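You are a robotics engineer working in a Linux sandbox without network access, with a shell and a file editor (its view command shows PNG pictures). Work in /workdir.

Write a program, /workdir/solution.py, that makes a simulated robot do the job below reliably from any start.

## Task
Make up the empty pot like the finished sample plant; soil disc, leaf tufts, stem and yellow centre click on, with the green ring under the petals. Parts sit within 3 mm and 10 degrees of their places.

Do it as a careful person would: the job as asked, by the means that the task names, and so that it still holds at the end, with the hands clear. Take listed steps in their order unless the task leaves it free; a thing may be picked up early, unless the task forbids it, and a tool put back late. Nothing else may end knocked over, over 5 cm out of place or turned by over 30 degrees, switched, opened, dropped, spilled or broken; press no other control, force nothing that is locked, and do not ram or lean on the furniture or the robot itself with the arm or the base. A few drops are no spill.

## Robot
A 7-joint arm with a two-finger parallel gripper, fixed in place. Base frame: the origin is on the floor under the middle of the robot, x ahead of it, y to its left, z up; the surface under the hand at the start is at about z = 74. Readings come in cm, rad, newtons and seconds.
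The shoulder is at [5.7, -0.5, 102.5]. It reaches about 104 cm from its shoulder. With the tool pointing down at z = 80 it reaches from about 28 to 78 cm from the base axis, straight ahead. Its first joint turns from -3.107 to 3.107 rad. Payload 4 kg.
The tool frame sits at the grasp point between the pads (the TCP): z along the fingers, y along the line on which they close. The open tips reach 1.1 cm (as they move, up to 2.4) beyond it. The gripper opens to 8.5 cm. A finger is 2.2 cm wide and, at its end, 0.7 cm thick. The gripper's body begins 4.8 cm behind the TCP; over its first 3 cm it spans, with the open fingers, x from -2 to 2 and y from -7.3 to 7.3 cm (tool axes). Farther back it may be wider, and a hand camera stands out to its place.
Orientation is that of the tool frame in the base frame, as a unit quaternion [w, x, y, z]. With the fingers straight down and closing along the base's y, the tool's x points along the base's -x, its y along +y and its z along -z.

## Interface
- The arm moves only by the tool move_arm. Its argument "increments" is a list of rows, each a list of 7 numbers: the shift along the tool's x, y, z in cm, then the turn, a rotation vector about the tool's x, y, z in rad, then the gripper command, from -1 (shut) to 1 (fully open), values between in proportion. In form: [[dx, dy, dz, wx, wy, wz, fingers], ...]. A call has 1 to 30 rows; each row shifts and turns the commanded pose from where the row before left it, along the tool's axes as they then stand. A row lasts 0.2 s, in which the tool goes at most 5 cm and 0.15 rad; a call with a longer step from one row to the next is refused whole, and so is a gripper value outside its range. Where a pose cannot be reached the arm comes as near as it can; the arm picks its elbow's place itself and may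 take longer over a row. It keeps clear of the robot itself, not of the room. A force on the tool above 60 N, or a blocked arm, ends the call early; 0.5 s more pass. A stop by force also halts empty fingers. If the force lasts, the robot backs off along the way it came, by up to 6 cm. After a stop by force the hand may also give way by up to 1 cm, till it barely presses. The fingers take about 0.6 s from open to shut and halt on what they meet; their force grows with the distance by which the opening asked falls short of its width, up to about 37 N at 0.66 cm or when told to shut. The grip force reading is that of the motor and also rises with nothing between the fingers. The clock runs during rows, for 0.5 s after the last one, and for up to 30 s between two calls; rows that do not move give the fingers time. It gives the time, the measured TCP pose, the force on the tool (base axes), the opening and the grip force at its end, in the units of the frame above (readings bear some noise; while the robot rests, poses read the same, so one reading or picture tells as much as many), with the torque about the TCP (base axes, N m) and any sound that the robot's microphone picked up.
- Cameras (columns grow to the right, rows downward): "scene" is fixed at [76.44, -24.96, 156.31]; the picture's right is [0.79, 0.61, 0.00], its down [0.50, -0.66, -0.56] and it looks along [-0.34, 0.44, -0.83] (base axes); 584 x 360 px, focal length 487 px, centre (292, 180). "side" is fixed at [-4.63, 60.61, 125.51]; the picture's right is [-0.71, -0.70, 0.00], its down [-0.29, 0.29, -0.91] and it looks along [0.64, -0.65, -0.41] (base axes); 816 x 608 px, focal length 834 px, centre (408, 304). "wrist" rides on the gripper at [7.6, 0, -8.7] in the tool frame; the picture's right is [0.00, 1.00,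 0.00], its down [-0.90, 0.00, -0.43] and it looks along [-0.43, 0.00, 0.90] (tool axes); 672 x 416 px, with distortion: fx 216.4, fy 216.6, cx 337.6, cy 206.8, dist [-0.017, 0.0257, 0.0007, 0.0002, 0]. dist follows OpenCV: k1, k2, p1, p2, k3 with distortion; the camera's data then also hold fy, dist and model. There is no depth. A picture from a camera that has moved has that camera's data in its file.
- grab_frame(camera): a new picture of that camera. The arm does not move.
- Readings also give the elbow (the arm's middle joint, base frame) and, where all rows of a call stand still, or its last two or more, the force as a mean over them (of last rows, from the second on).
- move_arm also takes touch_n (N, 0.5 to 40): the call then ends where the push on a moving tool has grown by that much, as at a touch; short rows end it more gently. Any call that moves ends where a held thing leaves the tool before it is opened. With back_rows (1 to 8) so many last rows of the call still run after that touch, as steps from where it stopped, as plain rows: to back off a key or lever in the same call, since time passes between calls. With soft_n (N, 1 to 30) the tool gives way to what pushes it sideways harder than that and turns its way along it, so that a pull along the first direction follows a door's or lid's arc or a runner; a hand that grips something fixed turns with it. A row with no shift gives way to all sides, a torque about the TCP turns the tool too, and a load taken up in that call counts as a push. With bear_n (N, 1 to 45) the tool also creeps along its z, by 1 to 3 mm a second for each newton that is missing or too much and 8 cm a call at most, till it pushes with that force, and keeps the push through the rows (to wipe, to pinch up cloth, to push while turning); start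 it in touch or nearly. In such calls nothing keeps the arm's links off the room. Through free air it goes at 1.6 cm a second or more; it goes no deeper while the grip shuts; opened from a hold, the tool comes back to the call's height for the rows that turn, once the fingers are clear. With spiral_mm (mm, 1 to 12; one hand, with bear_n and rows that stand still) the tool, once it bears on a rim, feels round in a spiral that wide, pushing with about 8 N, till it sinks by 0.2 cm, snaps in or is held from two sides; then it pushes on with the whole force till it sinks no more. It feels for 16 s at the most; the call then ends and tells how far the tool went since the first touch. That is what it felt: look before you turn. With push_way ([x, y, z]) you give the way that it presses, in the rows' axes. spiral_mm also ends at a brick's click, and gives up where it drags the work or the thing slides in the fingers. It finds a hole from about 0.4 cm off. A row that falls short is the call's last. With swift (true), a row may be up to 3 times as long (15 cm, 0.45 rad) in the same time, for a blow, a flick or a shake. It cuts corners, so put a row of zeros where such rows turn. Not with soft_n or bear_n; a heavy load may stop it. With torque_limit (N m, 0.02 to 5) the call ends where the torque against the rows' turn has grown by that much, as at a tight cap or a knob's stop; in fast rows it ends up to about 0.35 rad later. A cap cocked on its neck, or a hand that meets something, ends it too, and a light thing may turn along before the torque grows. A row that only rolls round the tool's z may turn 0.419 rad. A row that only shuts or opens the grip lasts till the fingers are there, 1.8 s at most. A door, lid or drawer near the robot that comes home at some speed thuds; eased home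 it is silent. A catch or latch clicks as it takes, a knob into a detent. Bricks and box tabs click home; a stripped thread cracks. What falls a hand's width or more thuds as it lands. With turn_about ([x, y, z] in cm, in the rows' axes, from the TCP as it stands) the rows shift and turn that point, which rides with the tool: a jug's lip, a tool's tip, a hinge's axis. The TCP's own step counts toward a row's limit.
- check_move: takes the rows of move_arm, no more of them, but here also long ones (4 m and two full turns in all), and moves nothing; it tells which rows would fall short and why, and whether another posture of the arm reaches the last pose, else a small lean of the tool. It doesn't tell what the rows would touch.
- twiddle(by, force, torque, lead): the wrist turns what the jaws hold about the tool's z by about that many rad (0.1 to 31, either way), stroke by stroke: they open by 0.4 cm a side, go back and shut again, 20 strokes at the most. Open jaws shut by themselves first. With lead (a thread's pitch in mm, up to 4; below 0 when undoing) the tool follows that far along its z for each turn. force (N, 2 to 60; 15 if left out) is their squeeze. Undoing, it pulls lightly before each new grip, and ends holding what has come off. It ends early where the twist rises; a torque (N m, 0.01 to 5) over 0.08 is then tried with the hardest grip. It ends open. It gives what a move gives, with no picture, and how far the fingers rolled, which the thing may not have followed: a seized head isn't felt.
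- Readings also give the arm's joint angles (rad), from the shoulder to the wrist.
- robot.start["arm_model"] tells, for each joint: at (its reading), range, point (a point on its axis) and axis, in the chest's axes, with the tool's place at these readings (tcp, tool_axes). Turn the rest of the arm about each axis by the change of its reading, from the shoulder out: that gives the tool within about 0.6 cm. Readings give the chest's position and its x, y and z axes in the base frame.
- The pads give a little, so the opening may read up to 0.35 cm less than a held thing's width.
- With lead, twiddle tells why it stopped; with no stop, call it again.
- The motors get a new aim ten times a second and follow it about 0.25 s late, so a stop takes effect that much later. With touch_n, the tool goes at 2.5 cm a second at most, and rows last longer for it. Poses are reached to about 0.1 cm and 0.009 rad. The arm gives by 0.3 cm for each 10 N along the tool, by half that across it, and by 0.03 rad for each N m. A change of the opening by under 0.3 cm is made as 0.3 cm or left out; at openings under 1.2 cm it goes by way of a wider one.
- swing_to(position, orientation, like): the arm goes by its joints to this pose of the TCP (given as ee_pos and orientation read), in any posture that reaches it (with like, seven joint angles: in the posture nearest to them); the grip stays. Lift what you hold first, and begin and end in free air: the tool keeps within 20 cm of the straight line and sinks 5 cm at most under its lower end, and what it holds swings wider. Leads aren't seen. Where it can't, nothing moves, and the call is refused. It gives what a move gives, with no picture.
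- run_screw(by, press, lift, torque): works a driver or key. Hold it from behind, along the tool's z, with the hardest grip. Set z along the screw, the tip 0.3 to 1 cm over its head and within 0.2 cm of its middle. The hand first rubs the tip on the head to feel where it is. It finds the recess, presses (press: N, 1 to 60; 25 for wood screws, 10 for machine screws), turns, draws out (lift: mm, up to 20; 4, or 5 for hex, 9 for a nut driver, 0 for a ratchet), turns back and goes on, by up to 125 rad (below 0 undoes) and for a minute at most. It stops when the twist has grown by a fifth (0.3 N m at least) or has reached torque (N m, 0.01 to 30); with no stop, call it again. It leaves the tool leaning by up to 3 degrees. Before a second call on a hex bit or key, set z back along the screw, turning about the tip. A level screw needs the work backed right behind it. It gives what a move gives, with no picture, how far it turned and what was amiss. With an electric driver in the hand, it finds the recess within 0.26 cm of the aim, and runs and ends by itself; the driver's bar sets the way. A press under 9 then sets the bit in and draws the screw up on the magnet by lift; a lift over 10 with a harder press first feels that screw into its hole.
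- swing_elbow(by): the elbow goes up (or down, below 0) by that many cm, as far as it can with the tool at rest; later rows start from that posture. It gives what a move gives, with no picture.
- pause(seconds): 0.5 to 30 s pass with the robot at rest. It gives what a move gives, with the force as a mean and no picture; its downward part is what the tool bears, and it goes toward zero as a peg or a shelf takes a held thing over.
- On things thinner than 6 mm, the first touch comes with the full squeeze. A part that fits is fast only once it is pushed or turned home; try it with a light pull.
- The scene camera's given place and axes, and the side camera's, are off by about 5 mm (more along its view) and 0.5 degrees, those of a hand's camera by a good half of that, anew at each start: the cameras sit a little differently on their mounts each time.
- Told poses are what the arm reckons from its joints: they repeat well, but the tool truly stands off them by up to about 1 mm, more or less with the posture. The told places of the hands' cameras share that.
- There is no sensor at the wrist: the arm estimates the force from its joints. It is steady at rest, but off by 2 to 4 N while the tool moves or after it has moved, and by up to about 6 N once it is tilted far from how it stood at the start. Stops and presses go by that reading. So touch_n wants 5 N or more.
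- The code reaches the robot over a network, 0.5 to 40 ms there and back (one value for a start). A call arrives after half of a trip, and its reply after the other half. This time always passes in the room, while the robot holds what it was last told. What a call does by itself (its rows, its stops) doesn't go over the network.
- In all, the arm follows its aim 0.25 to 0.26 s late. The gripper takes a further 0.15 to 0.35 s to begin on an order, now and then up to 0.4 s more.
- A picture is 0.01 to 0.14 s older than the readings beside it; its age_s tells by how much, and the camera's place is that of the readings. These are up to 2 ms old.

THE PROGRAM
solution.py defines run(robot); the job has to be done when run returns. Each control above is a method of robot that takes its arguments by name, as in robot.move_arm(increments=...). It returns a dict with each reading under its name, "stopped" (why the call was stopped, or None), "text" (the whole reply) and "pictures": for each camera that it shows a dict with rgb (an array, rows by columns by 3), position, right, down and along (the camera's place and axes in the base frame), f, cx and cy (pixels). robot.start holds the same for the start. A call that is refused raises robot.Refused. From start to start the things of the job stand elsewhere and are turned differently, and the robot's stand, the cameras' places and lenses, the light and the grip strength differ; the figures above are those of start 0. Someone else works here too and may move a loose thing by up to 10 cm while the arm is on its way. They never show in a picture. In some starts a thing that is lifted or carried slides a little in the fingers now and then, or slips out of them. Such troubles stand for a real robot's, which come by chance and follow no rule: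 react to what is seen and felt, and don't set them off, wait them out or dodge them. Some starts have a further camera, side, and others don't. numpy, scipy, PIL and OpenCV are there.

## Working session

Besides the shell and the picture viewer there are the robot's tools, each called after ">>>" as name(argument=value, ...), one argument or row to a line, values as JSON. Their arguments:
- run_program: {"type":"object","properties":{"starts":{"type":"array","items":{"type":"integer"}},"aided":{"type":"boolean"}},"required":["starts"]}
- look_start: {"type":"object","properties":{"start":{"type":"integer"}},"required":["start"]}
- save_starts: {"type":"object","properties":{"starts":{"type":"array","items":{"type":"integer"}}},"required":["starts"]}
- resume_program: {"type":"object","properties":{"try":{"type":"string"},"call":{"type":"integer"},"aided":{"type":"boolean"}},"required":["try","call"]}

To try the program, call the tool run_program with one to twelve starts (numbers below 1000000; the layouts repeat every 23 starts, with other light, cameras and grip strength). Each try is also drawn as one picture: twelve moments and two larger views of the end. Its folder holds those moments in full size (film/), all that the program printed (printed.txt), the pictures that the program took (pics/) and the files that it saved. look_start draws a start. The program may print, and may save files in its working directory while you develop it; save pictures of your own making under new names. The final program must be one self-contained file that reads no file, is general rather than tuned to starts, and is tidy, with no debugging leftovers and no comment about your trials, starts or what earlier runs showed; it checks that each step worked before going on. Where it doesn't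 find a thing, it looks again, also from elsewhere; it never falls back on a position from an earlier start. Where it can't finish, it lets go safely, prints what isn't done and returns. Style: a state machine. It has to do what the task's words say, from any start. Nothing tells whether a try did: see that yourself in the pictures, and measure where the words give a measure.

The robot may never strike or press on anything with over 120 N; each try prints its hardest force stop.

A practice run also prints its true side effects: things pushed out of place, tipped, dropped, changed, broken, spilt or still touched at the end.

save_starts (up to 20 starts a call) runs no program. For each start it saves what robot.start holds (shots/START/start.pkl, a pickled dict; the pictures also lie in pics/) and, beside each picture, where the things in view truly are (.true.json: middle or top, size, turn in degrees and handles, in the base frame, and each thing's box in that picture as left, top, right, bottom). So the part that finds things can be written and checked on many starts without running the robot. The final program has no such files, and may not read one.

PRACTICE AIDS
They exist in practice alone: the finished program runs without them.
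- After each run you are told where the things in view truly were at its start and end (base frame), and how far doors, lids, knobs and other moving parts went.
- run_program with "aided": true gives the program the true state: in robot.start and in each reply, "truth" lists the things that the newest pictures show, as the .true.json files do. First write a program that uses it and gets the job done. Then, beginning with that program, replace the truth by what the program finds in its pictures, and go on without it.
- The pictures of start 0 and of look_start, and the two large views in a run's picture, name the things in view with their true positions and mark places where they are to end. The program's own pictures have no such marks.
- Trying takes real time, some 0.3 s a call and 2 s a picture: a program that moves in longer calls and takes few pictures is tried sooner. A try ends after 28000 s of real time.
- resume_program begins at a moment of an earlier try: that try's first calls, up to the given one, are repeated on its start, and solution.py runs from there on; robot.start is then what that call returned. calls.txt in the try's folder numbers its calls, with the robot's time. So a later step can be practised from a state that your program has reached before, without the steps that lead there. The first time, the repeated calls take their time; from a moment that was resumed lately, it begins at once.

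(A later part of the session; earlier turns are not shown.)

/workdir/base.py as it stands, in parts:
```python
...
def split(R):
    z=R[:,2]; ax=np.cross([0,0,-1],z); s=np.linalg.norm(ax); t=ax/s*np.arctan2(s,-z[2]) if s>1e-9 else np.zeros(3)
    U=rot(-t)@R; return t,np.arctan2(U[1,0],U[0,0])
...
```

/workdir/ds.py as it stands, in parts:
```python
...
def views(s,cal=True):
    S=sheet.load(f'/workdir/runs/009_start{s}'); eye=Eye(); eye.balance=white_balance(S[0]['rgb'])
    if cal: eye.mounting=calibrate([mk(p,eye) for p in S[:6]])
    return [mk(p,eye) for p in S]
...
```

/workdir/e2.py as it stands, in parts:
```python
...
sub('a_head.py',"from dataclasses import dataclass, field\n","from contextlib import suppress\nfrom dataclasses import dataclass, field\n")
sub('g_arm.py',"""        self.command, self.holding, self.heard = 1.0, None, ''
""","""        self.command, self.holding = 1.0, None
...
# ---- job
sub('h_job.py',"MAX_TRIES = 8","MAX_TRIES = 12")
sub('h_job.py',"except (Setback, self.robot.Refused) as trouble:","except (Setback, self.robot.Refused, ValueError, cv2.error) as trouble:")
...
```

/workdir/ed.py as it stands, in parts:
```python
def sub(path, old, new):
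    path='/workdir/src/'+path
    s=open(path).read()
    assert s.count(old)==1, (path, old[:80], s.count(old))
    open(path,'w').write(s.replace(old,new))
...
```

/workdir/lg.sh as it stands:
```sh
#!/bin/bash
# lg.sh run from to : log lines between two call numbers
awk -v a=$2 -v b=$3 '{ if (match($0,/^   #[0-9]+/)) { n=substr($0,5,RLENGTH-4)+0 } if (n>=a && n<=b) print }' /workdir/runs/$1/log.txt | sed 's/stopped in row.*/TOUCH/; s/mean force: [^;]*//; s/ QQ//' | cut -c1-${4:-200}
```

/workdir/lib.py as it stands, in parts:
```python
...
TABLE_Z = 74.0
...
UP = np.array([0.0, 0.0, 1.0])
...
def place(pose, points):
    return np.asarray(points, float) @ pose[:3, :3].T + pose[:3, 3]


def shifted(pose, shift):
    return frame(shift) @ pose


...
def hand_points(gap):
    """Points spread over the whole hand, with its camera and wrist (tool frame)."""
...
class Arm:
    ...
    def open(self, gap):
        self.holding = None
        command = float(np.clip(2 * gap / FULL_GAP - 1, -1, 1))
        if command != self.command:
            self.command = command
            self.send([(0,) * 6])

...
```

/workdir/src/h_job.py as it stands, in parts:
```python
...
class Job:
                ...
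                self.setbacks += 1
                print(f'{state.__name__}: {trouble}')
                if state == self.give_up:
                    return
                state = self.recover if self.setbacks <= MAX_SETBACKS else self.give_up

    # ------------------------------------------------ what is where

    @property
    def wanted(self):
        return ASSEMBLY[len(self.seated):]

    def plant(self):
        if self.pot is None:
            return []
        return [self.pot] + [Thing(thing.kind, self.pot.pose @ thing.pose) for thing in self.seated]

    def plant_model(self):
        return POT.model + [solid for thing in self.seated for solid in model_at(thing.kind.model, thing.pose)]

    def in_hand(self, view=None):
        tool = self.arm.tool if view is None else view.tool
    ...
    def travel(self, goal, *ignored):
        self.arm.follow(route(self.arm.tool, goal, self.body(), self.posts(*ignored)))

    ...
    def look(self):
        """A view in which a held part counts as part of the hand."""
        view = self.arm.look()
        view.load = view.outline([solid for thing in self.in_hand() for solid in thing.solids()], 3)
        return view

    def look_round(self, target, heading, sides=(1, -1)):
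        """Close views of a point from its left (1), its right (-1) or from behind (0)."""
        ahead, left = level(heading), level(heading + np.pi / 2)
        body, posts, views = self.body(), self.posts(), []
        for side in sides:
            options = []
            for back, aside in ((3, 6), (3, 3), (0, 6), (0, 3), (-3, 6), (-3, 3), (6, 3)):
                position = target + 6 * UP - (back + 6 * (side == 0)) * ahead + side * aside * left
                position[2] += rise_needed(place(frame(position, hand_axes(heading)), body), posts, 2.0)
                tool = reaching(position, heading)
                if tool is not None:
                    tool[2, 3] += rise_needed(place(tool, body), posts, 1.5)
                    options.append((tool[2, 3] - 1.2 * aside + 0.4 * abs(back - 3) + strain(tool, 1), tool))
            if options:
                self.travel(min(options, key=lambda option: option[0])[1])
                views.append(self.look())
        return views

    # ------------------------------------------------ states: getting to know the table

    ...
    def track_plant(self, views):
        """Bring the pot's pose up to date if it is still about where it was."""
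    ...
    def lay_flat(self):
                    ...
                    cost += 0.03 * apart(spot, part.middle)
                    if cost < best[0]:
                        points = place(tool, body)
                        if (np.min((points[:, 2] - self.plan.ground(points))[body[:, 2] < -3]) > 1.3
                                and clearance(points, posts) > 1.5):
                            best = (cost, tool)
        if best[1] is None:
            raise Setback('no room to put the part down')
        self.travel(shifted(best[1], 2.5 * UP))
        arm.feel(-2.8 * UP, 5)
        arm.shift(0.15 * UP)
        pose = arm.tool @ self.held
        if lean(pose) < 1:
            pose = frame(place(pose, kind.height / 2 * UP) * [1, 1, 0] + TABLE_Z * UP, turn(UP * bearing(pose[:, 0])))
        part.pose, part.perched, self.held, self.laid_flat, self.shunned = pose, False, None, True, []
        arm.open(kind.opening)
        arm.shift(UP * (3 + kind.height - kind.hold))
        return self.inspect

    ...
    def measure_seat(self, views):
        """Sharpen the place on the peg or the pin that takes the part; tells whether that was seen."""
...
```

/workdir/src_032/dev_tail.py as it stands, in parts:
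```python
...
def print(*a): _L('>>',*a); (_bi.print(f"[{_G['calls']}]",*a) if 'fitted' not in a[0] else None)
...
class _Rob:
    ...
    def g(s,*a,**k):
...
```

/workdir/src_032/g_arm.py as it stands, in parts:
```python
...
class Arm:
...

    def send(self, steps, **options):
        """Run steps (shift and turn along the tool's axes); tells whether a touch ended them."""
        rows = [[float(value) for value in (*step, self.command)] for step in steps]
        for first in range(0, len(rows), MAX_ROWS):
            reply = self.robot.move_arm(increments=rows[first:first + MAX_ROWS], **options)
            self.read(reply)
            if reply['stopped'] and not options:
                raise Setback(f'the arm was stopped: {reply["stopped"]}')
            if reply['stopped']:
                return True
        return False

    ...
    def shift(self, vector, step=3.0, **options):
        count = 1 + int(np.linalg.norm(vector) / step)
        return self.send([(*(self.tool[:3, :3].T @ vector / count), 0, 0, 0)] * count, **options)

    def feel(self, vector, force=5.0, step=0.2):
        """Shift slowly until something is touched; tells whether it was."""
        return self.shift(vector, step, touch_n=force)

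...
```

```bash
cd /workdir && python3 summ2.py 033 && bash lg.sh 033_start53 160 300 170 | grep -v "pic [0-9]*$" | sed 's/ q=\[[^]]*\]//' | head -120
```

```text
033_start46 fitted 9 taps 1 2 1 2 2 1 1 1 2 | snaps 19 17 14 15 16 14 15 | side stem 1.4 centre 2.9 | #131:flat; #249:flat; #292:flat
033_start47 fitted 9 taps 1 1 1 1 1 1 1 2 1 | snaps 15 14 15 16 14 13 13 | side stem 3.1 centre 1.6 | #95:flat; #142:flat; #143:lay_flat: the part slipped in the fingers; #174:flat; #222:flat
033_start48 fitted 9 taps 1 1 2 1 1 1 2 1 1 | snaps 14 14 13 12 16 13 15 | side stem 1.5 centre 2.4 | 
033_start52 fitted 9 taps 1 1 1 1 2 2 1 3 2 | snaps 12 16 15 14 15 13 13 | side stem 1.5 centre 2.0 | #108:flat; #154:flat; #200:flat
033_start53 fitted 9 taps 1 1 1 9 4 2 1 2 1 | snaps 15 15 13 12 12 13 14 | side stem 3.1 centre 3.2 | #99:flat; #187:the leaf tuft did not go in; #187:flat; #213:the leaf tuft did not go in; #220:the leaf tuft did not go in; #229:the leaf tuft did not go in; #229:flat; #247:flat; #290:flat; #291:lay_flat: the part slipped in the fingers; #323:flat; #419:flat
033_start55 fitted 9 taps 1 1 1 1 1 1 1 1 2 | snaps 12 13 14 16 11 13 12 | side stem 3.2 centre 3.7 | #64:flat; #107:flat; #182:flat
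033_start59 fitted 9 taps 1 1 1 1 11 1 1 2 1 | snaps 18 16 20 15 16 14 15 | side stem 3.1 centre 3.2 | #101:flat; #179:flat
033_start64 fitted 9 taps 1 1 1 1 1 1 1 1 1 | snaps 17 10 18 17 15 18 16 | side stem 3.0 centre 3.5 | 
033_start65 fitted 9 taps 1 1 1 1 1 1 1 6 1 | snaps 13 16 15 14 16 15 13 | side stem 1.9 centre 2.7 | #141:flat
033_start66 fitted 9 taps 1 2 2 2 1 2 3 4 1 | snaps 17 16 16 16 16 13 16 | side stem 3.4 centre 3.9 | #101:flat; #184:flat
033_start67 fitted 9 taps 1 2 1 1 1 5 1 2 1 | snaps 15 18 12 14 13 12 15 | side stem 1.9 centre 2.6 | 
033_start68 fitted 9 taps 1 1 1 1 1 1 1 2 2 | snaps 16 16 14 14 13 13 14 | side stem 1.5 centre 3.4 | #98:flat
   #160 1r  [61.85, 5.37, 90.26] F[1.0, 1.3, -0.9] g3.19 rel [ 0.01 -0.09  1.65] 
   #161 1r  [61.7, 5.11, 90.27] F[1.0, -0.1, 0.3] g3.19 rel [-0.05  0.12  1.66] 
   #162 12r {'touch_n': 5.0} [61.75, 5.13, 89.49] F[1.8, 1.0, 0.8] g3.19 rel [-0.06  0.09  0.88] TOUCH
   #163 1r  [61.68, 5.14, 90.33] F[0.2, 3.8, -2.2] g3.19 rel [-0.01  0.11  1.72] 
   #164 1r  [61.98, 5.29, 90.21] F[0.0, 2.6, -1.6] g3.19 rel [-0.14 -0.12  1.6 ] 
   #165 1r  [61.97, 5.42, 90.18] F[0.3, 2.0, -1.1] g3.19 rel [-0.04 -0.21  1.57] 
   #166 12r {'touch_n': 5.0} [61.97, 5.48, 88.78] F[0.7, 2.3, 0.8] g3.19 rel [ 0.01 -0.34  0.17] TOUCH
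   #167 4r {'bear_n': 8} [62.08, 5.47, 88.59] F[0.4, 3.6, 7.6] g3.19 rel [-0.12 -0.37 -0.02] 
   #168 1r  [62.08, 5.47, 88.59] F[0.4, 3.4, 7.5] g3.19 rel [-0.12 -0.36 -0.02] 
   #169 4r {'bear_n': 10} [62.09, 5.47, 88.59] F[-0.4, 3.0, 10.9] g3.19 rel [-0.13 -0.36 -0.02] 
   #170 4r {'bear_n': 12} [62.1, 5.47, 88.59] F[-0.9, 3.2, 12.5] g3.19 rel [-0.14 -0.37 -0.02] 
   #171 1r  [62.07, 5.48, 88.59] F[0.7, 2.9, 12.4] g3.19 rel [-0.14 -0.37 -0.02] 
   #172 4r {'bear_n': 14} [62.07, 5.48, 88.59] F[0.5, 2.5, 14.1] g3.19 rel [-0.15 -0.37 -0.02] 
   #173 4r {'bear_n': 16} [62.07, 5.48, 88.59] F[0.4, 2.5, 15.7] g3.19 rel [-0.15 -0.37 -0.02] 
   #174 4r {'bear_n': 18} [62.08, 5.48, 88.59] F[-0.6, 2.5, 18.8] g3.19 rel [-0.16 -0.38 -0.02] 
   #175 4r {'bear_n': 20} [62.09, 5.48, 88.59] F[-1.1, 2.3, 20.2] g3.19 rel [-0.16 -0.39 -0.02] 
   #176 1r  [62.09, 5.48, 88.59] F[-1.1, 2.3, 20.1] g3.19 rel [-0.16 -0.39 -0.02] 
   #177 1r  [62.06, 5.49, 88.59] F[0.7, 1.8, 19.9] g3.19 rel [-0.16 -0.39 -0.02] 
   #178 4r {'bear_n': 22} [62.06, 5.48, 88.58] F[-0.3, 2.6, 22.4] g3.19 rel [-0.15 -0.39 -0.03] 
   #179 4r {'bear_n': 24} [62.07, 5.5, 88.58] F[-0.4, 1.9, 24.3] g3.19 rel [-0.16 -0.4  -0.03] 
   #180 4r {'bear_n': 26} [62.07, 5.51, 88.58] F[-0.6, 1.8, 25.8] g3.19 rel [-0.16 -0.41 -0.03] 
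   #181 4r {'bear_n': 28} [62.11, 5.45, 88.56] F[-0.6, 0.6, 28.2] g3.19 rel [-0.25 -0.41 -0.05] 
   #182 1r  [62.11, 5.41, 88.6] F[2.7, 4.6, 1.0] g3.19 rel [-0.18 -0.38 -0.01] 
   #183 1r  [61.94, 5.43, 88.74] F[1.2, 3.9, -1.0] g3.19 rel [-0.01 -0.25  0.13] 
   #184 1r  [61.98, 5.37, 88.94] F[-0.3, 4.4, -2.2] g3.19 rel [-0.09 -0.24  0.33] 
   #185 1r  [61.97, 5.37, 89.04] F[-0.6, 3.2, -1.7] g3.19 rel [-0.08 -0.23  0.43] 
   #186 1r  [61.96, 5.38, 89.13] F[-0.4, 2.9, -1.1] g3.19 rel [-0.07 -0.22  0.52] 
   #187 1r  [62.02, 5.34, 90.94] F[-0.3, 3.8, 1.4] g3.19 rel [-0.16 -0.2   2.33] 
>> the leaf tuft did not go in
== lay_flat leaf tuft t=266.8 call=187
   #189 23r  [52.33, 26.7, 83.74] F[-0.4, 0.9, -0.4] g3.19  
   #190 14r {'touch_n': 5} [52.34, 26.74, 81.04] F[2.1, -0.1, -0.8] g3.19  TOUCH
   #191 1r  [52.35, 26.7, 81.17] F[1.1, -0.1, -1.5] g3.19  
   #192 1r  [52.35, 26.7, 81.18] F[1.1, 0.2, -1.6] g5.16  
   #193 2r  [52.34, 26.68, 85.99] F[2.4, 0.7, -0.2] g5.16  
== inspect leaf tuft t=278.7 call=193
   #194 8r  [46.88, 30.66, 87.76] F[1.5, 2.3, 0.6] g5.16  
   #196 10r  [52.74, 20.26, 87.68] F[-0.6, 2.3, -0.7] g5.16  
    leaf tuft [52.46 26.81 77.85] lean 0 h0 err [0.06 0.11 0.05] tilt 0
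== grasp leaf tuft t=283.6 call=197
   #198 8r  [52.55, 26.84, 84.29] F[-0.9, 1.6, -1.1] g5.16  
      fit n=3 v=1 score 0.77 moved [-0.01  0.02  0.  ] rot [0. 0. 0.]
   #200 1r  [52.44, 26.79, 84.3] F[-0.8, 2.0, -0.2] g5.16  
   #201 8r {'touch_n': 7} [52.42, 26.79, 81.21] F[0.5, -0.5, 0.2] g5.16  
   #202 1r  [52.42, 26.79, 81.24] F[0.6, -0.7, 0.2] g3.24  
   #203 1r  [52.42, 26.79, 81.24] F[0.8, -0.5, 0.2] g3.24  
   #204 4r {'touch_n': 25} [52.36, 26.77, 82.75] F[1.9, 2.5, -1.2] g3.24  
   #205 1r  [52.4, 26.75, 85.18] F[0.6, 1.9, 0.3] g3.24  
    held [-0.01  0.03  7.21] [ 0.01 -0.   -1.  ] leaf tuft [52.44 26.78 81.82] lean 0 h93 err [0.04 0.08 0.02] tilt 1
== aim leaf tuft t=293.6 call=205
   #206 19r  [61.64, 5.32, 93.65] F[-0.3, 3.9, 0.5] g2.92  
      fit n=15 v=1 score 0.93 moved [-0.07  0.02  0.  ] rot [-0.   -0.    0.98]
      fit n=1 v=1 score 0.64 moved [ 0.05 -0.    0.  ] rot [0. 0. 0.]
      fit n=2 v=1 score 0.00 moved [ 0.79 -0.88  0.12] rot [-8.58 -7.74  0.04]
    held [-0.01  0.03  7.21] [ 0.01 -0.   -1.  ] leaf tuft [61.6   5.33 90.29] lean 0 h96 err [-0.1   0.13 -4.11] tilt 4
    seat [61.44  5.28 81.5 ] vs pot [ 0.05 -0.    0.  ] pot [63.59  3.39 78.65] lean 0 h113 err [-0.31  0.09  0.05] tilt 0
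== insert leaf tuft t=297.9 call=207
   #208 1r  [61.4, 5.3, 93.7] F[-0.9, 2.7, 0.5] g2.92 rel [ 0.12 -0.    4.99] 
   #209 1r  [61.46, 5.21, 90.21] F[1.4, 1.6, -1.6] g2.92 rel [-0.04  0.05  1.5 ] 
   #210 1r  [61.53, 5.32, 90.41] F[0.7, 0.8, -1.4] g2.92 rel [-0.02 -0.08  1.7 ] 
   #211 1r  [61.43, 5.18, 90.28] F[1.4, 1.1, -0.4] g2.92 rel [-0.04  0.11  1.57] 
   #212 12r {'touch_n': 5.0} [61.44, 5.26, 87.99] F[0.7, 2.9, 0.7] g2.92 rel [ 0.01  0.04 -0.72] 
   #213 2r  [61.32, 5.26, 91.18] F[0.6, 2.9, 0.8] g2.92 rel [0.1  0.12 2.47] 
>> the leaf tuft did not go in
== aim leaf tuft t=305.0 call=213
   #214 30r  [61.74, 2.12, 94.16] F[0.0, 1.3, 0.9] g2.92  
   #215 11r  [61.83, 1.2, 93.58] F[-0.2, 2.8, -0.1] g2.92  
      fit n=15 v=1 score 0.92 moved [ 0.02 -0.3   0.  ] rot [ 0.    0.   -1.93]
      fit n=1 v=1 score 0.72 moved [ 0.07 -0.02  0.  ] rot [0. 0. 0.]
      fit n=2 v=1 score 0.00 moved [0.86 0.83 0.12] rot [ 8.09 -8.41 -0.07]
    held [-0.01  0.03  7.21] [ 0.01 -0.   -1.  ] leaf tuft [61.79  1.17 90.22] lean 0 h-33 err [-0.11 -0.13 -4.08] tilt 4
    seat [61.72  0.94 81.5 ] vs pot [ 0.07 -0.02  0.  ] pot [63.61  3.09 78.65] lean 0 h113 err [-0.29 -0.21  0.05] tilt 0
== insert leaf tuft t=314.4 call=216
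   #217 1r  [61.73, 0.95, 93.57] F[0.0, 2.6, -0.8] g2.92 rel [0.01 0.05 4.86] 
   #218 1r  [61.8, 0.95, 90.4] F[-0.1, 2.9, -0.2] g2.92 rel [-0.04  0.03  1.69] 
   #219 12r {'touch_n': 5.0} [61.74, 0.98, 88.06] F[1.7, 1.7, 1.3] g2.92 rel [-0.01 -0.04 -0.65] 
   #220 2r  [61.7, 0.95, 91.07] F[2.0, 1.6, -1.3] g2.92 rel [ 0.05 -0.06  2.36] 
>> the leaf tuft did not go in
== aim leaf tuft t=319.8 call=220
   #221 30r  [61.58, 4.0, 94.24] F[1.2, 1.7, -0.2] g2.92  
   #222 11r  [61.51, 5.03, 93.6] F[-0.7, -0.2, -0.6] g2.92  
      fit n=15 v=1 score 0.91 moved [-0.02  0.31  0.  ] rot [-0.  -0.   2.3]
      fit n=1 v=1 score 0.65 moved [0.05 0.02 0.  ] rot [0. 0. 0.]
      fit n=2 v=1 score 0.00 moved [ 1.02 -0.71  0.13] rot [ -6.99 -10.     0.03]
    held [-0.01  0.03  7.21] [ 0.01 -0.   -1.  ] leaf tuft [61.47  5.05 90.24] lean 0 h77 err [-0.13  0.15 -4.06] tilt 4
    seat [61.42  5.28 81.5 ] vs pot [0.05 0.02 0.  ] pot [63.59  3.39 78.65] lean 0 h113 err [-0.31  0.09  0.05] tilt 0
== insert leaf tuft t=329.1 call=223
   #224 1r  [61.47, 5.2, 93.65] F[1.2, 0.1, -1.0] g2.92 rel [-0.01  0.01  4.94] 
   #225 1r  [61.51, 5.32, 90.37] F[0.8, 2.6, 0.9] g2.92 rel [-0.02 -0.07  1.66] 
   #226 1r  [61.38, 5.26, 90.27] F[0.7, 2.7, 0.3] g2.92 rel [0.04 0.06 1.56] 
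   #227 1r  [61.47, 5.3, 90.26] F[0.7, 2.2, 1.2] g2.92 rel [-0.01 -0.03  1.55] 
   #228 12r {'touch_n': 5.0} [61.44, 5.28, 87.91] F[1.0, 1.5, 0.7] g2.92 rel [ 0.    0.01 -0.8 ] 
   #229 2r  [61.42, 5.24, 91.19] F[0.9, 3.2, -1.5] g2.92 rel [-0.01  0.05  2.48] 
>> the leaf tuft did not go in
== aim leaf tuft t=336.1 call=229
    held [-0.01  0.03  7.21] [ 0.01 -0.   -1.  ] leaf tuft [61.39  5.25 87.83] lean 0 h113 err [-0.11  0.15 -4.07] tilt 4
    seat [61.42  5.28 81.5 ] vs pot [0.05 0.02 0.  ] pot [63.59  3.39 78.65] lean 0 h113 err [-0.31  0.09  0.05] tilt 0
== lay_flat leaf tuft t=336.1 call=229
   #231 19r  [52.37, 26.89, 83.68] F[1.2, 2.2, -0.8] g2.92  
   #232 14r {'touch_n': 5} [52.32, 26.88, 80.84] F[2.2, 0.7, -0.8] g2.92  
   #233 1r  [52.31, 26.87, 81.0] F[1.5, 0.9, -0.2] g2.92  
   #234 1r  [52.32, 26.87, 81.01] F[1.5, 0.9, -0.4] g5.21  
   #235 2r  [52.34, 26.87, 85.86] F[2.1, 1.7, -1.0] g5.21  
== inspect leaf tuft t=346.6 call=235
   #236 8r  [46.8, 30.51, 87.7] F[-0.7, 2.3, -1.0] g5.21  
   #238 10r  [52.66, 20.17, 87.64] F[-0.4, 2.7, -0.7] g5.21  
    leaf tuft [52.86 28.13 75.25] lean 80 h-57 err [-0.04  0.23  0.05] tilt 79
== grasp leaf tuft t=351.4 call=239
   #240 21r  [54.4, 25.77, 80.22] F[1.2, 0.4, 0.4] g5.21  
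      fit n=3 v=1 score 0.69 moved [-0.15 -0.1   0.  ] rot [0. 0. 0.]
   #242 1r  [54.19, 25.72, 80.19] F[0.4, -0.2, 0.8] g5.21  
   #243 9r {'touch_n': 7} [54.23, 25.69, 76.81] F[2.7, 0.1, -0.1] g5.21  
   #244 1r  [54.23, 25.69, 76.81] F[2.5, -0.2, -0.1] g3.4  
   #245 1r  [54.23, 25.69, 76.81] F[2.7, -0.1, 0.0] g3.4  
   #246 4r {'touch_n': 25} [54.24, 25.67, 78.26] F[1.7, 0.0, -1.8] g3.4  
   #247 1r  [54.13, 25.66, 80.77] F[0.4, 0.2, -1.2] g3.4  
    held [-4.19  0.01  5.55] [ 0.71 -0.   -0.7 ] leaf tuft [52.6  28.   79.21] lean 80 h-57 err [-0.1   0.1   0.01] tilt 79
== lay_flat leaf tuft t=364.2 call=247
   #248 29r  [52.74, 25.93, 83.38] F[1.3, -1.0, 2.3] g3.4  
   #249 14r {'touch_n': 5} [52.78, 25.92, 80.75] F[1.6, -1.1, 2.2] g3.4  
```

```bash
cd /workdir && bash lg.sh 033_start53 128 160 150 | grep -v "pic [0-9]*$" | sed 's/ q=\[[^]]*\]//' | grep -v "^   #.* 1r  \[.*rel" | head -40; echo; python3 - <<'E'
import re,glob
# gap at grasp vs gap at insertion for tufts, with taps and hold-fit score
for d in sorted(glob.glob('/workdir/runs/033_*')+glob.glob('/workdir/runs/027_*')):
    st='';out=[];g0=g1=None
    for l in open(d+'/log.txt'):
        if l.startswith('=='):
            new=l.split()[1]
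            if st=='insert' and 'tuft' in part: out.append(f"{g0:.2f}>{g1:.2f} s{sc} e{err} t{taps}")
            st=new; part=l; taps=0
        m=re.search(r'\] g([\d.]+) ',l)
        if m and st=='grasp': g0=float(m[1])
        if m and st=='aim': g1=float(m[1])
        if st=='aim' and 'fit n=2 ' in l: sc=l.split('score ')[1][:4]
        if st=='aim' and 'held' in l and 'err' in l: err=l.split('err [')[1].split(']')[0].split()[2]+'/'+l.split('tilt ')[1].strip()
        if st=='insert' and 'touch_n' in l: taps+=1
    print(d[-11:],' | '.join(o for o in out if abs(float(o[:4])-float(o[5:9]))>0.04 or int(o.split('t')[-1])>2))
E
```

```text
   #128 4r {'bear_n': 12} [66.0, 1.28, 88.83] F[0.2, 1.3, 12.3] g3.24 rel [-0.1   0.08  0.1 ] 
   #129 4r {'bear_n': 14} [65.97, 1.25, 88.73] F[0.0, 1.8, 12.8] g3.24 rel [-0.11  0.03  0.  ] ; heard: snap
== release leaf tuft t=200.0 call=130
   #131 1r  [66.06, 1.3, 88.73] F[0.3, 2.0, -0.4] g4.2  
   #132 2r  [66.01, 1.15, 93.62] F[0.8, 3.1, 0.2] g4.2  
      fit n=15 v=1 score 0.87 moved [-0.    0.03  0.  ] rot [-0.  -0.   0.5]
>> leaf tuft fitted
== choose  t=202.2 call=133
== inspect leaf tuft t=202.2 call=133
   #134 19r  [63.49, 30.01, 88.52] F[-0.8, 1.5, -0.1] g4.2  
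   #136 10r  [69.42, 19.58, 88.64] F[-0.2, 2.8, 0.3] g4.2  
    leaf tuft [68.98 26.41 78.75] lean 0 h0 err [-0.02  0.11  0.05] tilt 0
== grasp leaf tuft t=209.4 call=137
   #138 1r  [69.44, 19.58, 88.69] F[0.4, 2.8, 0.3] g5.21  
   #139 8r  [68.82, 26.4, 85.24] F[-0.7, 2.6, -0.5] g5.21  
      fit n=3 v=1 score 0.79 moved [-0.06 -0.02  0.  ] rot [0. 0. 0.]
   #141 1r  [68.83, 26.28, 85.12] F[-0.6, 2.9, -0.8] g5.21  
   #142 8r {'touch_n': 7} [68.78, 26.31, 82.14] F[2.5, 2.5, -3.1] g5.21  
   #143 1r  [68.77, 26.31, 82.21] F[2.0, 2.1, -2.3] g3.29  
   #144 1r  [68.77, 26.31, 82.21] F[1.8, 2.0, -2.5] g3.29  
   #145 4r {'touch_n': 25} [68.77, 26.4, 83.7] F[-0.5, 0.9, -2.7] g3.29  
   #146 1r  [68.79, 26.29, 86.15] F[0.7, 2.0, -1.1] g3.29  
    held [-0.56  0.01  7.22] [ 0.1 -0.  -1. ] leaf tuft [68.92 26.37 82.76] lean 0 h12 err [0.02 0.07 0.06] tilt 1
== aim leaf tuft t=220.5 call=146
   #147 22r  [61.9, 5.09, 93.59] F[-0.8, 3.1, 1.0] g3.24  
      fit n=15 v=1 score 0.91 moved [-0.26  0.17  0.  ] rot [-0.   -0.    0.74]
      fit n=1 v=1 score 0.66 moved [0.06 0.05 0.  ] rot [0. 0. 0.]
      fit n=2 v=1 score 0.81 moved [0.27 0.28 0.01] rot [ 2.76 -2.63 -0.01]
    held [-0.57  0.41  7.21] [ 0.1  -0.07 -0.99] leaf tuft [61.87  5.3  90.21] lean 4 h-131 err [-0.03 -0.1  -0.09] tilt 6
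    seat [61.55  5.34 81.5 ] vs pot [0.06 0.05 0.  ] pot [63.66  3.37 78.65] lean 0 h113 err [-0.24  0.07  0.05] tilt 0
== insert leaf tuft t=225.5 call=148
   #153 12r {'touch_n': 5.0} [61.74, 5.27, 89.56] F[0.8, 3.6, -2.2] g3.24 rel [0.02 0.04 0.82] TOUCH
   #156 12r {'touch_n': 5.0} [61.86, 5.21, 89.51] F[0.5, 3.8, -0.3] g3.19 rel [-0.14 -0.02  0.9 ] TOUCH
   #159 12r {'touch_n': 5.0} [61.82, 5.39, 89.52] F[-0.3, 2.7, -0.4] g3.19 rel [ 0.04 -0.07  0.91] TOUCH

027_start11 
027_start14 3.32>3.32 s0.86 e0.06/0 t7
027_start15 3.39>3.33 s0.84 e-0.06/3 t1
027_start22 
/027_start4 
/027_start8 
033_start46 
033_start47 3.33>3.26 s0.85 e-0.07/2 t1
033_start48 
033_start52 
033_start53 3.29>3.24 s0.81 e-0.09/6 t5 | 3.24>2.92 s0.00 e-4.11/4 t1 | 3.24>2.92 s0.00 e-4.08/4 t1 | 3.24>2.92 s0.00 e-4.06/4 t1 | 3.29>3.29 s0.83 e-0.03/0 t4
033_start55 
033_start59 3.36>3.36 s0.83 e-0.02/0 t11
033_start64 
033_start65 
033_start66 
033_start67 
033_start68 
```

```bash
cd /workdir && cat > /tmp/e.py <<'E'
from ed import *
sub('g_arm.py','''    def send(self, steps, **options):''','''    @property
    def slid(self):
        """Whether the opening tells that the held part has shifted between the pads."""
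        return self.holding is not None and abs(self.gap - self.holding) > 0.2

    def send(self, steps, **options):''')
sub('h_job.py','''            views.append(self.look())
        if not (self.track_plant(views) and self.measure_seat(views)):''','''            views.append(self.look())
        if arm.slid:
            return self.lay_flat
        if not (self.track_plant(views) and self.measure_seat(views)):''')
sub('h_job.py','''        self.travel(shifted(best[1], 2.5 * UP))
        arm.feel(-2.8 * UP, 5)
''','''        self.travel(shifted(best[1], 2.5 * UP))
        further = arm.slid * max(0, place(best[1], hand_points(arm.gap))[:, 2].min() - TABLE_Z - 0.8)
        arm.feel(-(2.8 + further) * UP, 5)
''')
sub('h_job.py','''        arm.shift(UP * (3 + kind.height - kind.hold))''','''        arm.shift(UP * (3 + further + kind.height - kind.hold))''')
E
python3 /tmp/e.py && python3 build.py dev
```

```text
(no output)
```

>>> run_program(
  starts=[49,50,51,53,54,56,57,58,60,61,62,63],
  aided=true,
)

```text
start 49: the program ran to its end; ended at 422 s after 304 calls; force stops 0; side effects: none; picture: runs/034_start49/film.png
truly, at the start (base frame, cm): empty flower pot middle [55.1, -6.2, 78.6], turned -112.0 degrees; sepal ring middle [58.8, -23.4, 75.4], turned -91.0 degrees; petal ring middle [46.4, -18.5, 74.9], turned 180.0 degrees; soil disc middle [54.1, 7.5, 76.6], turned -78.0 degrees; leaf tuft middle [64.4, 4.0, 78.7], turned -90.0 degrees; leaf tuft middle [68.6, 12.6, 78.7], turned 132.0 degrees; leaf tuft middle [59.9, 21.9, 78.7], turned -4.0 degrees; leaf tuft middle [34.0, 2.0, 77.8], turned -30.0 degrees; flower stem middle [62.9, -16.5, 81.2], turned -90.0 degrees; flower centre middle [65.3, -8.1, 75.8], turned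 108.0 degrees; tennis ball middle [56.4, -37.0, 78.6], turned 90.0 degrees; plant kit board middle [63.9, -6.0, 74.8], turned -90.0 degrees; blue odds dish middle [56.4, -37.0, 76.0], turned -90.0 degrees
truly, at the end (base frame, cm): empty flower pot middle [55.1, -6.2, 78.6], turned -113.0 degrees; sepal ring middle [55.2, -6.1, 93.8], turned -71.0 degrees; petal ring middle [55.2, -6.1, 95.1], turned 172.0 degrees; soil disc middle [55.1, -6.2, 82.5], turned -98.0 degrees; leaf tuft middle [56.9, -8.5, 85.4], turned -143.0 degrees; leaf tuft middle [52.8, -7.9, 85.4], turned -26.0 degrees; leaf tuft middle [53.4, -3.8, 85.4], turned 109.0 degrees; leaf tuft middle [57.5, -4.4, 85.4], turned 7.0 degrees; flower stem middle [55.1, -6.2, 89.6], turned -88.0 degrees; flower centre middle [55.1, -6.2, 96.1], turned 133.0 degrees; plant kit board middle [63.9, -6.0, 74.8], turned -90.0 degrees
[304] the plant is made up
clock 421.7 calls 304 cpu 32

start 50: the program ran to its end; ended at 547 s after 378 calls; force stops 0; side effects: none; picture: runs/034_start50/film.png
truly, at the start (base frame, cm): empty flower pot middle [62.9, 1.8, 78.6], turned 102.0 degrees; sepal ring middle [53.2, 4.4, 74.5], turned 81.0 degrees; petal ring middle [47.1, -5.3, 74.8], turned -151.0 degrees; soil disc middle [59.2, 26.8, 76.6], turned -167.0 degrees; leaf tuft middle [77.5, 8.5, 78.7], turned 94.0 degrees; leaf tuft middle [72.4, 2.5, 78.7], turned 152.0 degrees; leaf tuft middle [69.5, 31.3, 78.7], turned -27.0 degrees; leaf tuft middle [50.8, 13.5, 77.8], turned -41.0 degrees; flower stem middle [72.9, -6.5, 81.2], turned -90.0 degrees; flower centre middle [74.3, -3.6, 75.8], turned -90.0 degrees
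truly, at the end (base frame, cm): empty flower pot middle [63.0, 1.8, 78.6], turned 103.0 degrees; sepal ring middle [63.0, 1.8, 93.8], turned -51.0 degrees; petal ring middle [63.0, 1.9, 95.1], turned -117.0 degrees; soil disc middle [63.0, 1.8, 82.5], turned -178.0 degrees; leaf tuft middle [60.8, 3.8, 85.4], turned 155.0 degrees; leaf tuft middle [65.1, -0.2, 85.4], turned 108.0 degrees; leaf tuft middle [61.0, -0.3, 85.4], turned 173.0 degrees; leaf tuft middle [65.0, 4.0, 85.4], turned -9.0 degrees; flower stem middle [63.0, 1.8, 89.6], turned -76.0 degrees; flower centre middle [63.0, 1.8, 96.1], turned -118.0 degrees
[100] lay_flat: the part slipped in the fingers
[378] the plant is made up
clock 547.0 calls 378 cpu 47

start 51: the program ran to its end; ended at 463 s after 338 calls; force stops 0; side effects: none; picture: runs/034_start51/film.png
truly, at the start (base frame, cm): empty flower pot middle [57.1, 14.9, 78.6], turned -7.0 degrees; sepal ring middle [49.3, -5.2, 75.4], turned -31.0 degrees; petal ring middle [46.1, 9.4, 74.9], turned 150.0 degrees; soil disc middle [41.5, 20.3, 75.7], turned -173.0 degrees; leaf tuft middle [70.5, -1.6, 78.7], turned 9.0 degrees; leaf tuft middle [64.3, 28.0, 78.7], turned 33.0 degrees; leaf tuft middle [63.2, 41.6, 78.7], turned 31.0 degrees; leaf tuft middle [54.4, 31.1, 78.7], turned 14.0 degrees; flower stem middle [62.4, 3.8, 81.2], turned -90.0 degrees; flower centre middle [65.5, -5.9, 75.8], turned -114.0 degrees
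truly, at the end (base frame, cm): empty flower pot middle [57.1, 14.9, 78.6], turned -7.0 degrees; sepal ring middle [57.1, 14.9, 93.8], turned -11.0 degrees; petal ring middle [57.1, 14.9, 95.1], turned -165.0 degrees; soil disc middle [57.1, 14.9, 82.5], turned -166.0 degrees; leaf tuft middle [54.6, 16.4, 85.4], turned 160.0 degrees; leaf tuft middle [58.6, 17.4, 85.4], turned 61.0 degrees; leaf tuft middle [55.6, 12.4, 85.4], turned -120.0 degrees; leaf tuft middle [59.6, 13.4, 85.4], turned -47.0 degrees; flower stem middle [57.1, 14.9, 89.6], turned -84.0 degrees; flower centre middle [57.1, 14.9, 96.1], turned -96.0 degrees; plant kit board middle [63.4, 14.3, 74.8], turned -90.0 degrees; tennis ball middle [55.9, -16.7, 78.6], turned 90.0 degrees
[338] the plant is made up
clock 462.8 calls 338 cpu 29

start 53: the program ran to its end; ended at 517 s after 361 calls; force stops 0; side effects: none; picture: runs/034_start53/film.png
truly, at the start (base frame, cm): empty flower pot middle [63.9, 3.3, 78.6], turned 6.0 degrees; sepal ring middle [55.7, -18.4, 74.9], turned -91.0 degrees; petal ring middle [58.3, -6.9, 75.7], turned -5.0 degrees; soil disc middle [59.0, 35.2, 76.6], turned -140.0 degrees; leaf tuft middle [77.5, -11.7, 78.7], turned -87.0 degrees; leaf tuft middle [75.1, 1.1, 78.7], turned -61.0 degrees; leaf tuft middle [76.2, 34.3, 78.7], turned -151.0 degrees; leaf tuft middle [69.0, 26.3, 78.7], turned -7.0 degrees; flower stem middle [72.3, -7.1, 81.2], turned -91.0 degrees; flower centre middle [76.9, -3.9, 75.8], turned 92.0 degrees
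truly, at the end (base frame, cm): empty flower pot middle [63.9, 3.3, 78.6], turned 7.0 degrees; sepal ring middle [63.9, 3.3, 93.8], turned -34.0 degrees; petal ring middle [63.9, 3.3, 95.1], turned 98.0 degrees; soil disc middle [63.9, 3.3, 82.5], turned -178.0 degrees; leaf tuft middle [66.1, 1.3, 85.4], turned -113.0 degrees; leaf tuft middle [65.9, 5.5, 85.4], turned -28.0 degrees; leaf tuft middle [61.9, 1.1, 85.4], turned 10.0 degrees; leaf tuft middle [61.7, 5.3, 85.4], turned 101.0 degrees; flower stem middle [63.9, 3.3, 89.6], turned -82.0 degrees; flower centre middle [63.9, 3.3, 96.1], turned 96.0 degrees
[361] the plant is made up
clock 517.0 calls 361 cpu 30

start 54: the program ran to its end; ended at 413 s after 294 calls; force stops 0; side effects: none; picture: runs/034_start54/film.png
truly, at the start (base frame, cm): empty flower pot middle [64.0, 5.1, 78.6], turned -90.0 degrees; sepal ring middle [62.6, -6.8, 75.4], turned -69.0 degrees; petal ring middle [50.3, -13.3, 74.8], turned 65.0 degrees; soil disc middle [51.4, 4.8, 76.5], turned -155.0 degrees; leaf tuft middle [74.0, 10.4, 78.7], turned -82.0 degrees; leaf tuft middle [65.1, 21.6, 78.7], turned 82.0 degrees; leaf tuft middle [67.4, 30.6, 78.7], turned -49.0 degrees; leaf tuft middle [53.9, 28.1, 78.7], turned -49.0 degrees; flower stem middle [67.4, -5.4, 81.2], turned -90.0 degrees; flower centre middle [71.9, -15.9, 75.8], turned -146.0 degrees; plant kit board middle [68.5, 5.1, 74.8], turned -90.0 degrees
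truly, at the end (base frame, cm): empty flower pot middle [64.0, 5.1, 78.6], turned -90.0 degrees; sepal ring middle [64.0, 5.2, 93.8], turned -17.0 degrees; petal ring middle [64.1, 5.1, 95.1], turned 66.0 degrees; soil disc middle [64.0, 5.1, 82.5], turned -172.0 degrees; leaf tuft middle [66.3, 3.3, 85.4], turned -136.0 degrees; leaf tuft middle [65.8, 7.5, 85.4], turned 124.0 degrees; leaf tuft middle [61.7, 6.9, 85.4], turned 65.0 degrees; leaf tuft middle [62.2, 2.8, 85.4], turned 153.0 degrees; flower stem middle [64.0, 5.1, 89.6], turned -47.0 degrees; flower centre middle [64.0, 5.1, 96.1], turned -125.0 degrees
[294] the plant is made up
clock 412.5 calls 294 cpu 30

start 56: the program ran to its end; ended at 400 s after 286 calls; force stops 0; side effects: none; picture: runs/034_start56/film.png
truly, at the start (base frame, cm): empty flower pot middle [51.5, -1.2, 78.6], turned 146.0 degrees; sepal ring middle [54.9, -21.7, 75.4], turned -65.0 degrees; petal ring middle [35.2, -10.0, 74.8], turned -25.0 degrees; soil disc middle [54.1, 12.5, 76.6], turned -78.0 degrees; leaf tuft middle [66.9, -20.9, 78.7], turned -77.0 degrees; leaf tuft middle [64.4, 8.0, 78.7], turned 88.0 degrees; leaf tuft middle [63.2, 30.1, 78.7], turned 79.0 degrees; leaf tuft middle [40.1, 18.3, 77.8], turned 161.0 degrees; flower stem middle [62.9, -11.5, 81.2], turned -90.0 degrees; flower centre middle [66.6, -12.9, 75.8], turned -128.0 degrees; tennis ball middle [56.4, -32.0, 78.6], turned 90.0 degrees; blue odds dish middle [56.4, -32.0, 76.0], turned -90.0 degrees
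truly, at the end (base frame, cm): empty flower pot middle [51.5, -1.1, 78.6], turned 145.0 degrees; sepal ring middle [51.6, -1.1, 93.8], turned -23.0 degrees; petal ring middle [51.6, -1.1, 95.1], turned 0.0 degrees; soil disc middle [51.5, -1.1, 82.5], turned -95.0 degrees; leaf tuft middle [49.6, 1.1, 85.4], turned 68.0 degrees; leaf tuft middle [53.8, 0.8, 85.4], turned 113.0 degrees; leaf tuft middle [49.3, -3.0, 85.4], turned -91.0 degrees; leaf tuft middle [53.4, -3.4, 85.4], turned 82.0 degrees; flower stem middle [51.5, -1.1, 89.6], turned -86.0 degrees; flower centre middle [51.5, -1.1, 96.1], turned -115.0 degrees; plant kit board middle [63.9, -1.0, 74.8], turned -90.0 degrees
[286] the plant is made up
clock 399.7 calls 286 cpu 27

start 57: the program ran to its end; ended at 487 s after 342 calls; force stops 0; side effects: none; picture: runs/034_start57/film.png
truly, at the start (base frame, cm): empty flower pot middle [64.1, 11.8, 78.6], turned 149.0 degrees; sepal ring middle [56.9, -7.6, 75.4], turned 21.0 degrees; petal ring middle [47.6, 13.1, 74.8], turned 80.0 degrees; soil disc middle [59.9, 26.6, 76.6], turned -78.0 degrees; leaf tuft middle [67.2, 35.6, 78.7], turned -176.0 degrees; leaf tuft middle [78.0, 16.4, 78.7], turned -8.0 degrees; leaf tuft middle [66.7, 43.8, 78.7], turned -140.0 degrees; leaf tuft middle [48.5, 40.0, 77.8], turned -51.0 degrees; flower stem middle [68.7, 2.6, 81.2], turned -90.0 degrees; flower centre middle [76.0, 0.0, 75.8], turned 154.0 degrees
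truly, at the end (base frame, cm): empty flower pot middle [64.2, 11.8, 78.6], turned 150.0 degrees; sepal ring middle [64.2, 11.8, 93.8], turned -27.0 degrees; petal ring middle [64.1, 11.8, 95.1], turned 73.0 degrees; soil disc middle [64.2, 11.8, 82.5], turned -78.0 degrees; leaf tuft middle [65.8, 14.3, 85.4], turned -146.0 degrees; leaf tuft middle [66.6, 10.2, 85.4], turned -57.0 degrees; leaf tuft middle [61.7, 13.4, 85.4], turned -20.0 degrees; leaf tuft middle [62.6, 9.3, 85.4], turned 140.0 degrees; flower stem middle [64.2, 11.8, 89.6], turned -45.0 degrees; flower centre middle [64.2, 11.8, 96.1], turned 163.0 degrees
[342] the plant is made up
clock 486.5 calls 342 cpu 29

start 58: the program ran to its end; ended at 407 s after 287 calls; force stops 0; side effects: none; picture: runs/034_start58/film.png
truly, at the start (base frame, cm): empty flower pot middle [64.4, -6.0, 78.6], turned -90.0 degrees; sepal ring middle [51.5, -15.9, 74.5], turned 103.0 degrees; petal ring middle [54.4, -6.6, 75.7], turned -62.0 degrees; soil disc middle [55.1, 8.0, 76.6], turned 69.0 degrees; leaf tuft middle [66.4, 12.1, 78.7], turned 116.0 degrees; leaf tuft middle [72.2, 9.8, 78.7], turned -20.0 degrees; leaf tuft middle [66.5, 23.5, 78.7], turned 117.0 degrees; leaf tuft middle [43.2, 18.0, 77.8], turned 48.0 degrees; flower stem middle [67.9, -16.5, 81.2], turned -90.0 degrees; flower centre middle [75.5, -13.1, 75.8], turned 103.0 degrees; tennis ball middle [61.4, -37.0, 78.6], turned 90.0 degrees; blue odds dish middle [61.4, -37.0, 76.0], turned -90.0 degrees; plant kit board middle [68.9, -6.0, 74.8], turned -90.0 degrees
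truly, at the end (base frame, cm): empty flower pot middle [64.4, -6.0, 78.6], turned -89.0 degrees; sepal ring middle [64.4, -6.0, 93.8], turned 95.0 degrees; petal ring middle [64.4, -6.0, 95.1], turned 132.0 degrees; soil disc middle [64.4, -6.0, 82.5], turned 85.0 degrees; leaf tuft middle [66.3, -8.2, 85.4], turned 51.0 degrees; leaf tuft middle [66.7, -4.1, 85.4], turned 3.0 degrees; leaf tuft middle [62.5, -3.7, 85.4], turned -128.0 degrees; leaf tuft middle [62.1, -7.8, 85.4], turned -122.0 degrees; flower stem middle [64.4, -6.0, 89.6], turned -63.0 degrees; flower centre middle [64.4, -6.0, 96.1], turned 113.0 degrees
[287] the plant is made up
clock 407.0 calls 287 cpu 27

start 60: the program ran to its end; ended at 429 s after 307 calls; force stops 0; side effects: none; picture: runs/034_start60/film.png
truly, at the start (base frame, cm): empty flower pot middle [56.3, 12.9, 78.6], turned -4.0 degrees; sepal ring middle [59.6, 27.2, 75.4], turned 124.0 degrees; petal ring middle [47.5, -2.9, 74.8], turned -3.0 degrees; soil disc middle [38.6, 23.6, 75.7], turned 6.0 degrees; leaf tuft middle [66.7, 11.3, 78.7], turned 129.0 degrees; leaf tuft middle [72.9, 28.7, 78.7], turned -89.0 degrees; leaf tuft middle [66.7, 32.2, 78.7], turned -127.0 degrees; leaf tuft middle [63.0, 41.1, 78.7], turned 87.0 degrees; flower stem middle [67.9, -1.5, 81.2], turned -90.0 degrees; flower centre middle [70.5, 1.4, 75.8], turned 119.0 degrees
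truly, at the end (base frame, cm): empty flower pot middle [56.2, 12.9, 78.6], turned -3.0 degrees; sepal ring middle [56.2, 12.9, 93.8], turned 171.0 degrees; petal ring middle [56.2, 12.9, 95.1], turned 14.0 degrees; soil disc middle [56.2, 12.9, 82.5], turned 16.0 degrees; leaf tuft middle [58.8, 11.5, 85.4], turned 84.0 degrees; leaf tuft middle [53.7, 14.3, 85.4], turned 40.0 degrees; leaf tuft middle [57.7, 15.5, 85.4], turned -81.0 degrees; leaf tuft middle [54.8, 10.3, 85.4], turned -62.0 degrees; flower stem middle [56.2, 12.9, 89.6], turned -77.0 degrees; flower centre middle [56.2, 12.9, 96.1], turned 120.0 degrees
[307] the plant is made up
clock 429.2 calls 307 cpu 28

start 61: the program ran to its end; ended at 407 s after 300 calls; force stops 0; side effects: none; picture: runs/034_start61/film.png
truly, at the start (base frame, cm): empty flower pot middle [59.4, -1.0, 78.6], turned -90.0 degrees; sepal ring middle [39.2, -2.6, 74.5], turned -51.0 degrees; petal ring middle [56.3, -17.2, 75.7], turned -26.0 degrees; soil disc middle [45.9, 11.2, 76.4], turned 172.0 degrees; leaf tuft middle [69.3, -11.4, 78.7], turned -69.0 degrees; leaf tuft middle [66.9, 11.6, 78.7], turned -47.0 degrees; leaf tuft middle [67.5, 23.7, 78.7], turned -46.0 degrees; leaf tuft middle [50.7, 29.9, 78.7], turned -154.0 degrees; flower stem middle [62.9, -11.5, 81.2], turned -90.0 degrees; flower centre middle [63.9, -23.2, 75.8], turned -137.0 degrees; plant kit board middle [63.9, -1.0, 74.8], turned -90.0 degrees; tennis ball middle [56.4, -32.0, 78.6], turned 90.0 degrees; blue odds dish middle [56.4, -32.0, 76.0], turned -90.0 degrees
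truly, at the end (base frame, cm): empty flower pot middle [59.5, -1.0, 78.6], turned -91.0 degrees; sepal ring middle [59.5, -1.0, 93.8], turned -51.0 degrees; petal ring middle [59.5, -1.0, 95.1], turned -63.0 degrees; soil disc middle [59.5, -1.0, 82.5], turned 178.0 degrees; leaf tuft middle [61.5, -3.1, 85.4], turned -100.0 degrees; leaf tuft middle [61.6, 1.0, 85.4], turned -19.0 degrees; leaf tuft middle [57.5, 1.1, 85.4], turned 71.0 degrees; leaf tuft middle [57.3, -3.0, 85.4], turned 40.0 degrees; flower stem middle [59.5, -1.0, 89.6], turned -62.0 degrees; flower centre middle [59.5, -1.0, 96.1], turned -139.0 degrees; plant kit board middle [63.9, -1.0, 74.8], turned -90.0 degrees
[300] the plant is made up
clock 407.4 calls 300 cpu 27

start 62: the program ran to its end; ended at 419 s after 312 calls; force stops 0; side effects: none; picture: runs/034_start62/film.png
truly, at the start (base frame, cm): empty flower pot middle [53.9, -3.8, 78.6], turned -26.0 degrees; sepal ring middle [43.8, 7.9, 74.5], turned 104.0 degrees; petal ring middle [48.3, -21.3, 75.7], turned -122.0 degrees; soil disc middle [54.1, 12.5, 76.6], turned -78.0 degrees; leaf tuft middle [73.9, -4.6, 78.7], turned -159.0 degrees; leaf tuft middle [66.2, 0.9, 78.7], turned 91.0 degrees; leaf tuft middle [62.2, 32.1, 78.7], turned 37.0 degrees; leaf tuft middle [49.2, 24.5, 78.7], turned 178.0 degrees; flower stem middle [62.9, -11.5, 81.2], turned -90.0 degrees; flower centre middle [59.7, -22.1, 75.8], turned -45.0 degrees; tennis ball middle [56.4, -32.0, 78.6], turned 90.0 degrees; blue odds dish middle [56.4, -32.0, 76.0], turned -90.0 degrees; plant kit board middle [63.9, -1.0, 74.8], turned -90.0 degrees
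truly, at the end (base frame, cm): empty flower pot middle [53.9, -3.7, 78.6], turned -29.0 degrees; sepal ring middle [54.0, -3.7, 93.8], turned 85.0 degrees; petal ring middle [54.0, -3.7, 95.1], turned -127.0 degrees; soil disc middle [53.9, -3.7, 82.5], turned -99.0 degrees; leaf tuft middle [55.6, -6.1, 85.4], turned 147.0 degrees; leaf tuft middle [56.3, -2.0, 85.4], turned 126.0 degrees; leaf tuft middle [51.5, -5.4, 85.4], turned -137.0 degrees; leaf tuft middle [52.2, -1.3, 85.4], turned -87.0 degrees; flower stem middle [53.9, -3.7, 89.6], turned -81.0 degrees; flower centre middle [53.9, -3.7, 96.1], turned 8.0 degrees; plant kit board middle [63.9, -1.0, 74.8], turned -90.0 degrees
[312] the plant is made up
clock 418.8 calls 312 cpu 30

start 63: the program ran to its end; ended at 646 s after 512 calls; force stops 0; side effects: none; picture: runs/034_start63/film.png
truly, at the start (base frame, cm): empty flower pot middle [59.0, 0.9, 78.6], turned 92.0 degrees; sepal ring middle [45.0, -10.4, 74.5], turned 26.0 degrees; petal ring middle [54.0, -16.9, 75.7], turned 149.0 degrees; soil disc middle [46.5, 6.4, 76.4], turned -80.0 degrees; leaf tuft middle [73.7, -0.4, 78.7], turned -10.0 degrees; leaf tuft middle [63.8, 12.5, 78.7], turned 56.0 degrees; leaf tuft middle [67.2, 22.3, 78.7], turned 44.0 degrees; leaf tuft middle [53.0, 27.0, 78.7], turned 85.0 degrees; flower stem middle [62.9, -16.5, 81.2], turned -90.0 degrees; flower centre middle [72.5, 4.9, 75.8], turned -48.0 degrees; plant kit board middle [63.9, -6.0, 74.8], turned -90.0 degrees; tennis ball middle [56.4, -37.0, 78.6], turned 90.0 degrees
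truly, at the end (base frame, cm): empty flower pot middle [59.1, 0.9, 78.6], turned 93.0 degrees; sepal ring middle [59.1, 0.9, 93.8], turned 25.0 degrees; petal ring middle [59.1, 0.9, 95.1], turned -179.0 degrees; soil disc middle [59.1, 0.9, 82.5], turned -90.0 degrees; leaf tuft middle [61.2, -1.2, 85.4], turned -55.0 degrees; leaf tuft middle [61.2, 3.0, 85.4], turned 86.0 degrees; leaf tuft middle [57.0, 2.9, 85.4], turned 166.0 degrees; leaf tuft middle [57.0, -1.2, 85.4], turned -80.0 degrees; flower stem middle [59.1, 0.9, 89.6], turned -69.0 degrees; flower centre middle [59.1, 0.9, 96.1], turned -47.0 degrees; plant kit board middle [63.9, -6.0, 74.8], turned -90.0 degrees
[280] the green ring did not go in
[352] the green ring did not go in
[420] the green ring did not go in
[512] the plant is made up
clock 645.9 calls 512 cpu 29
```

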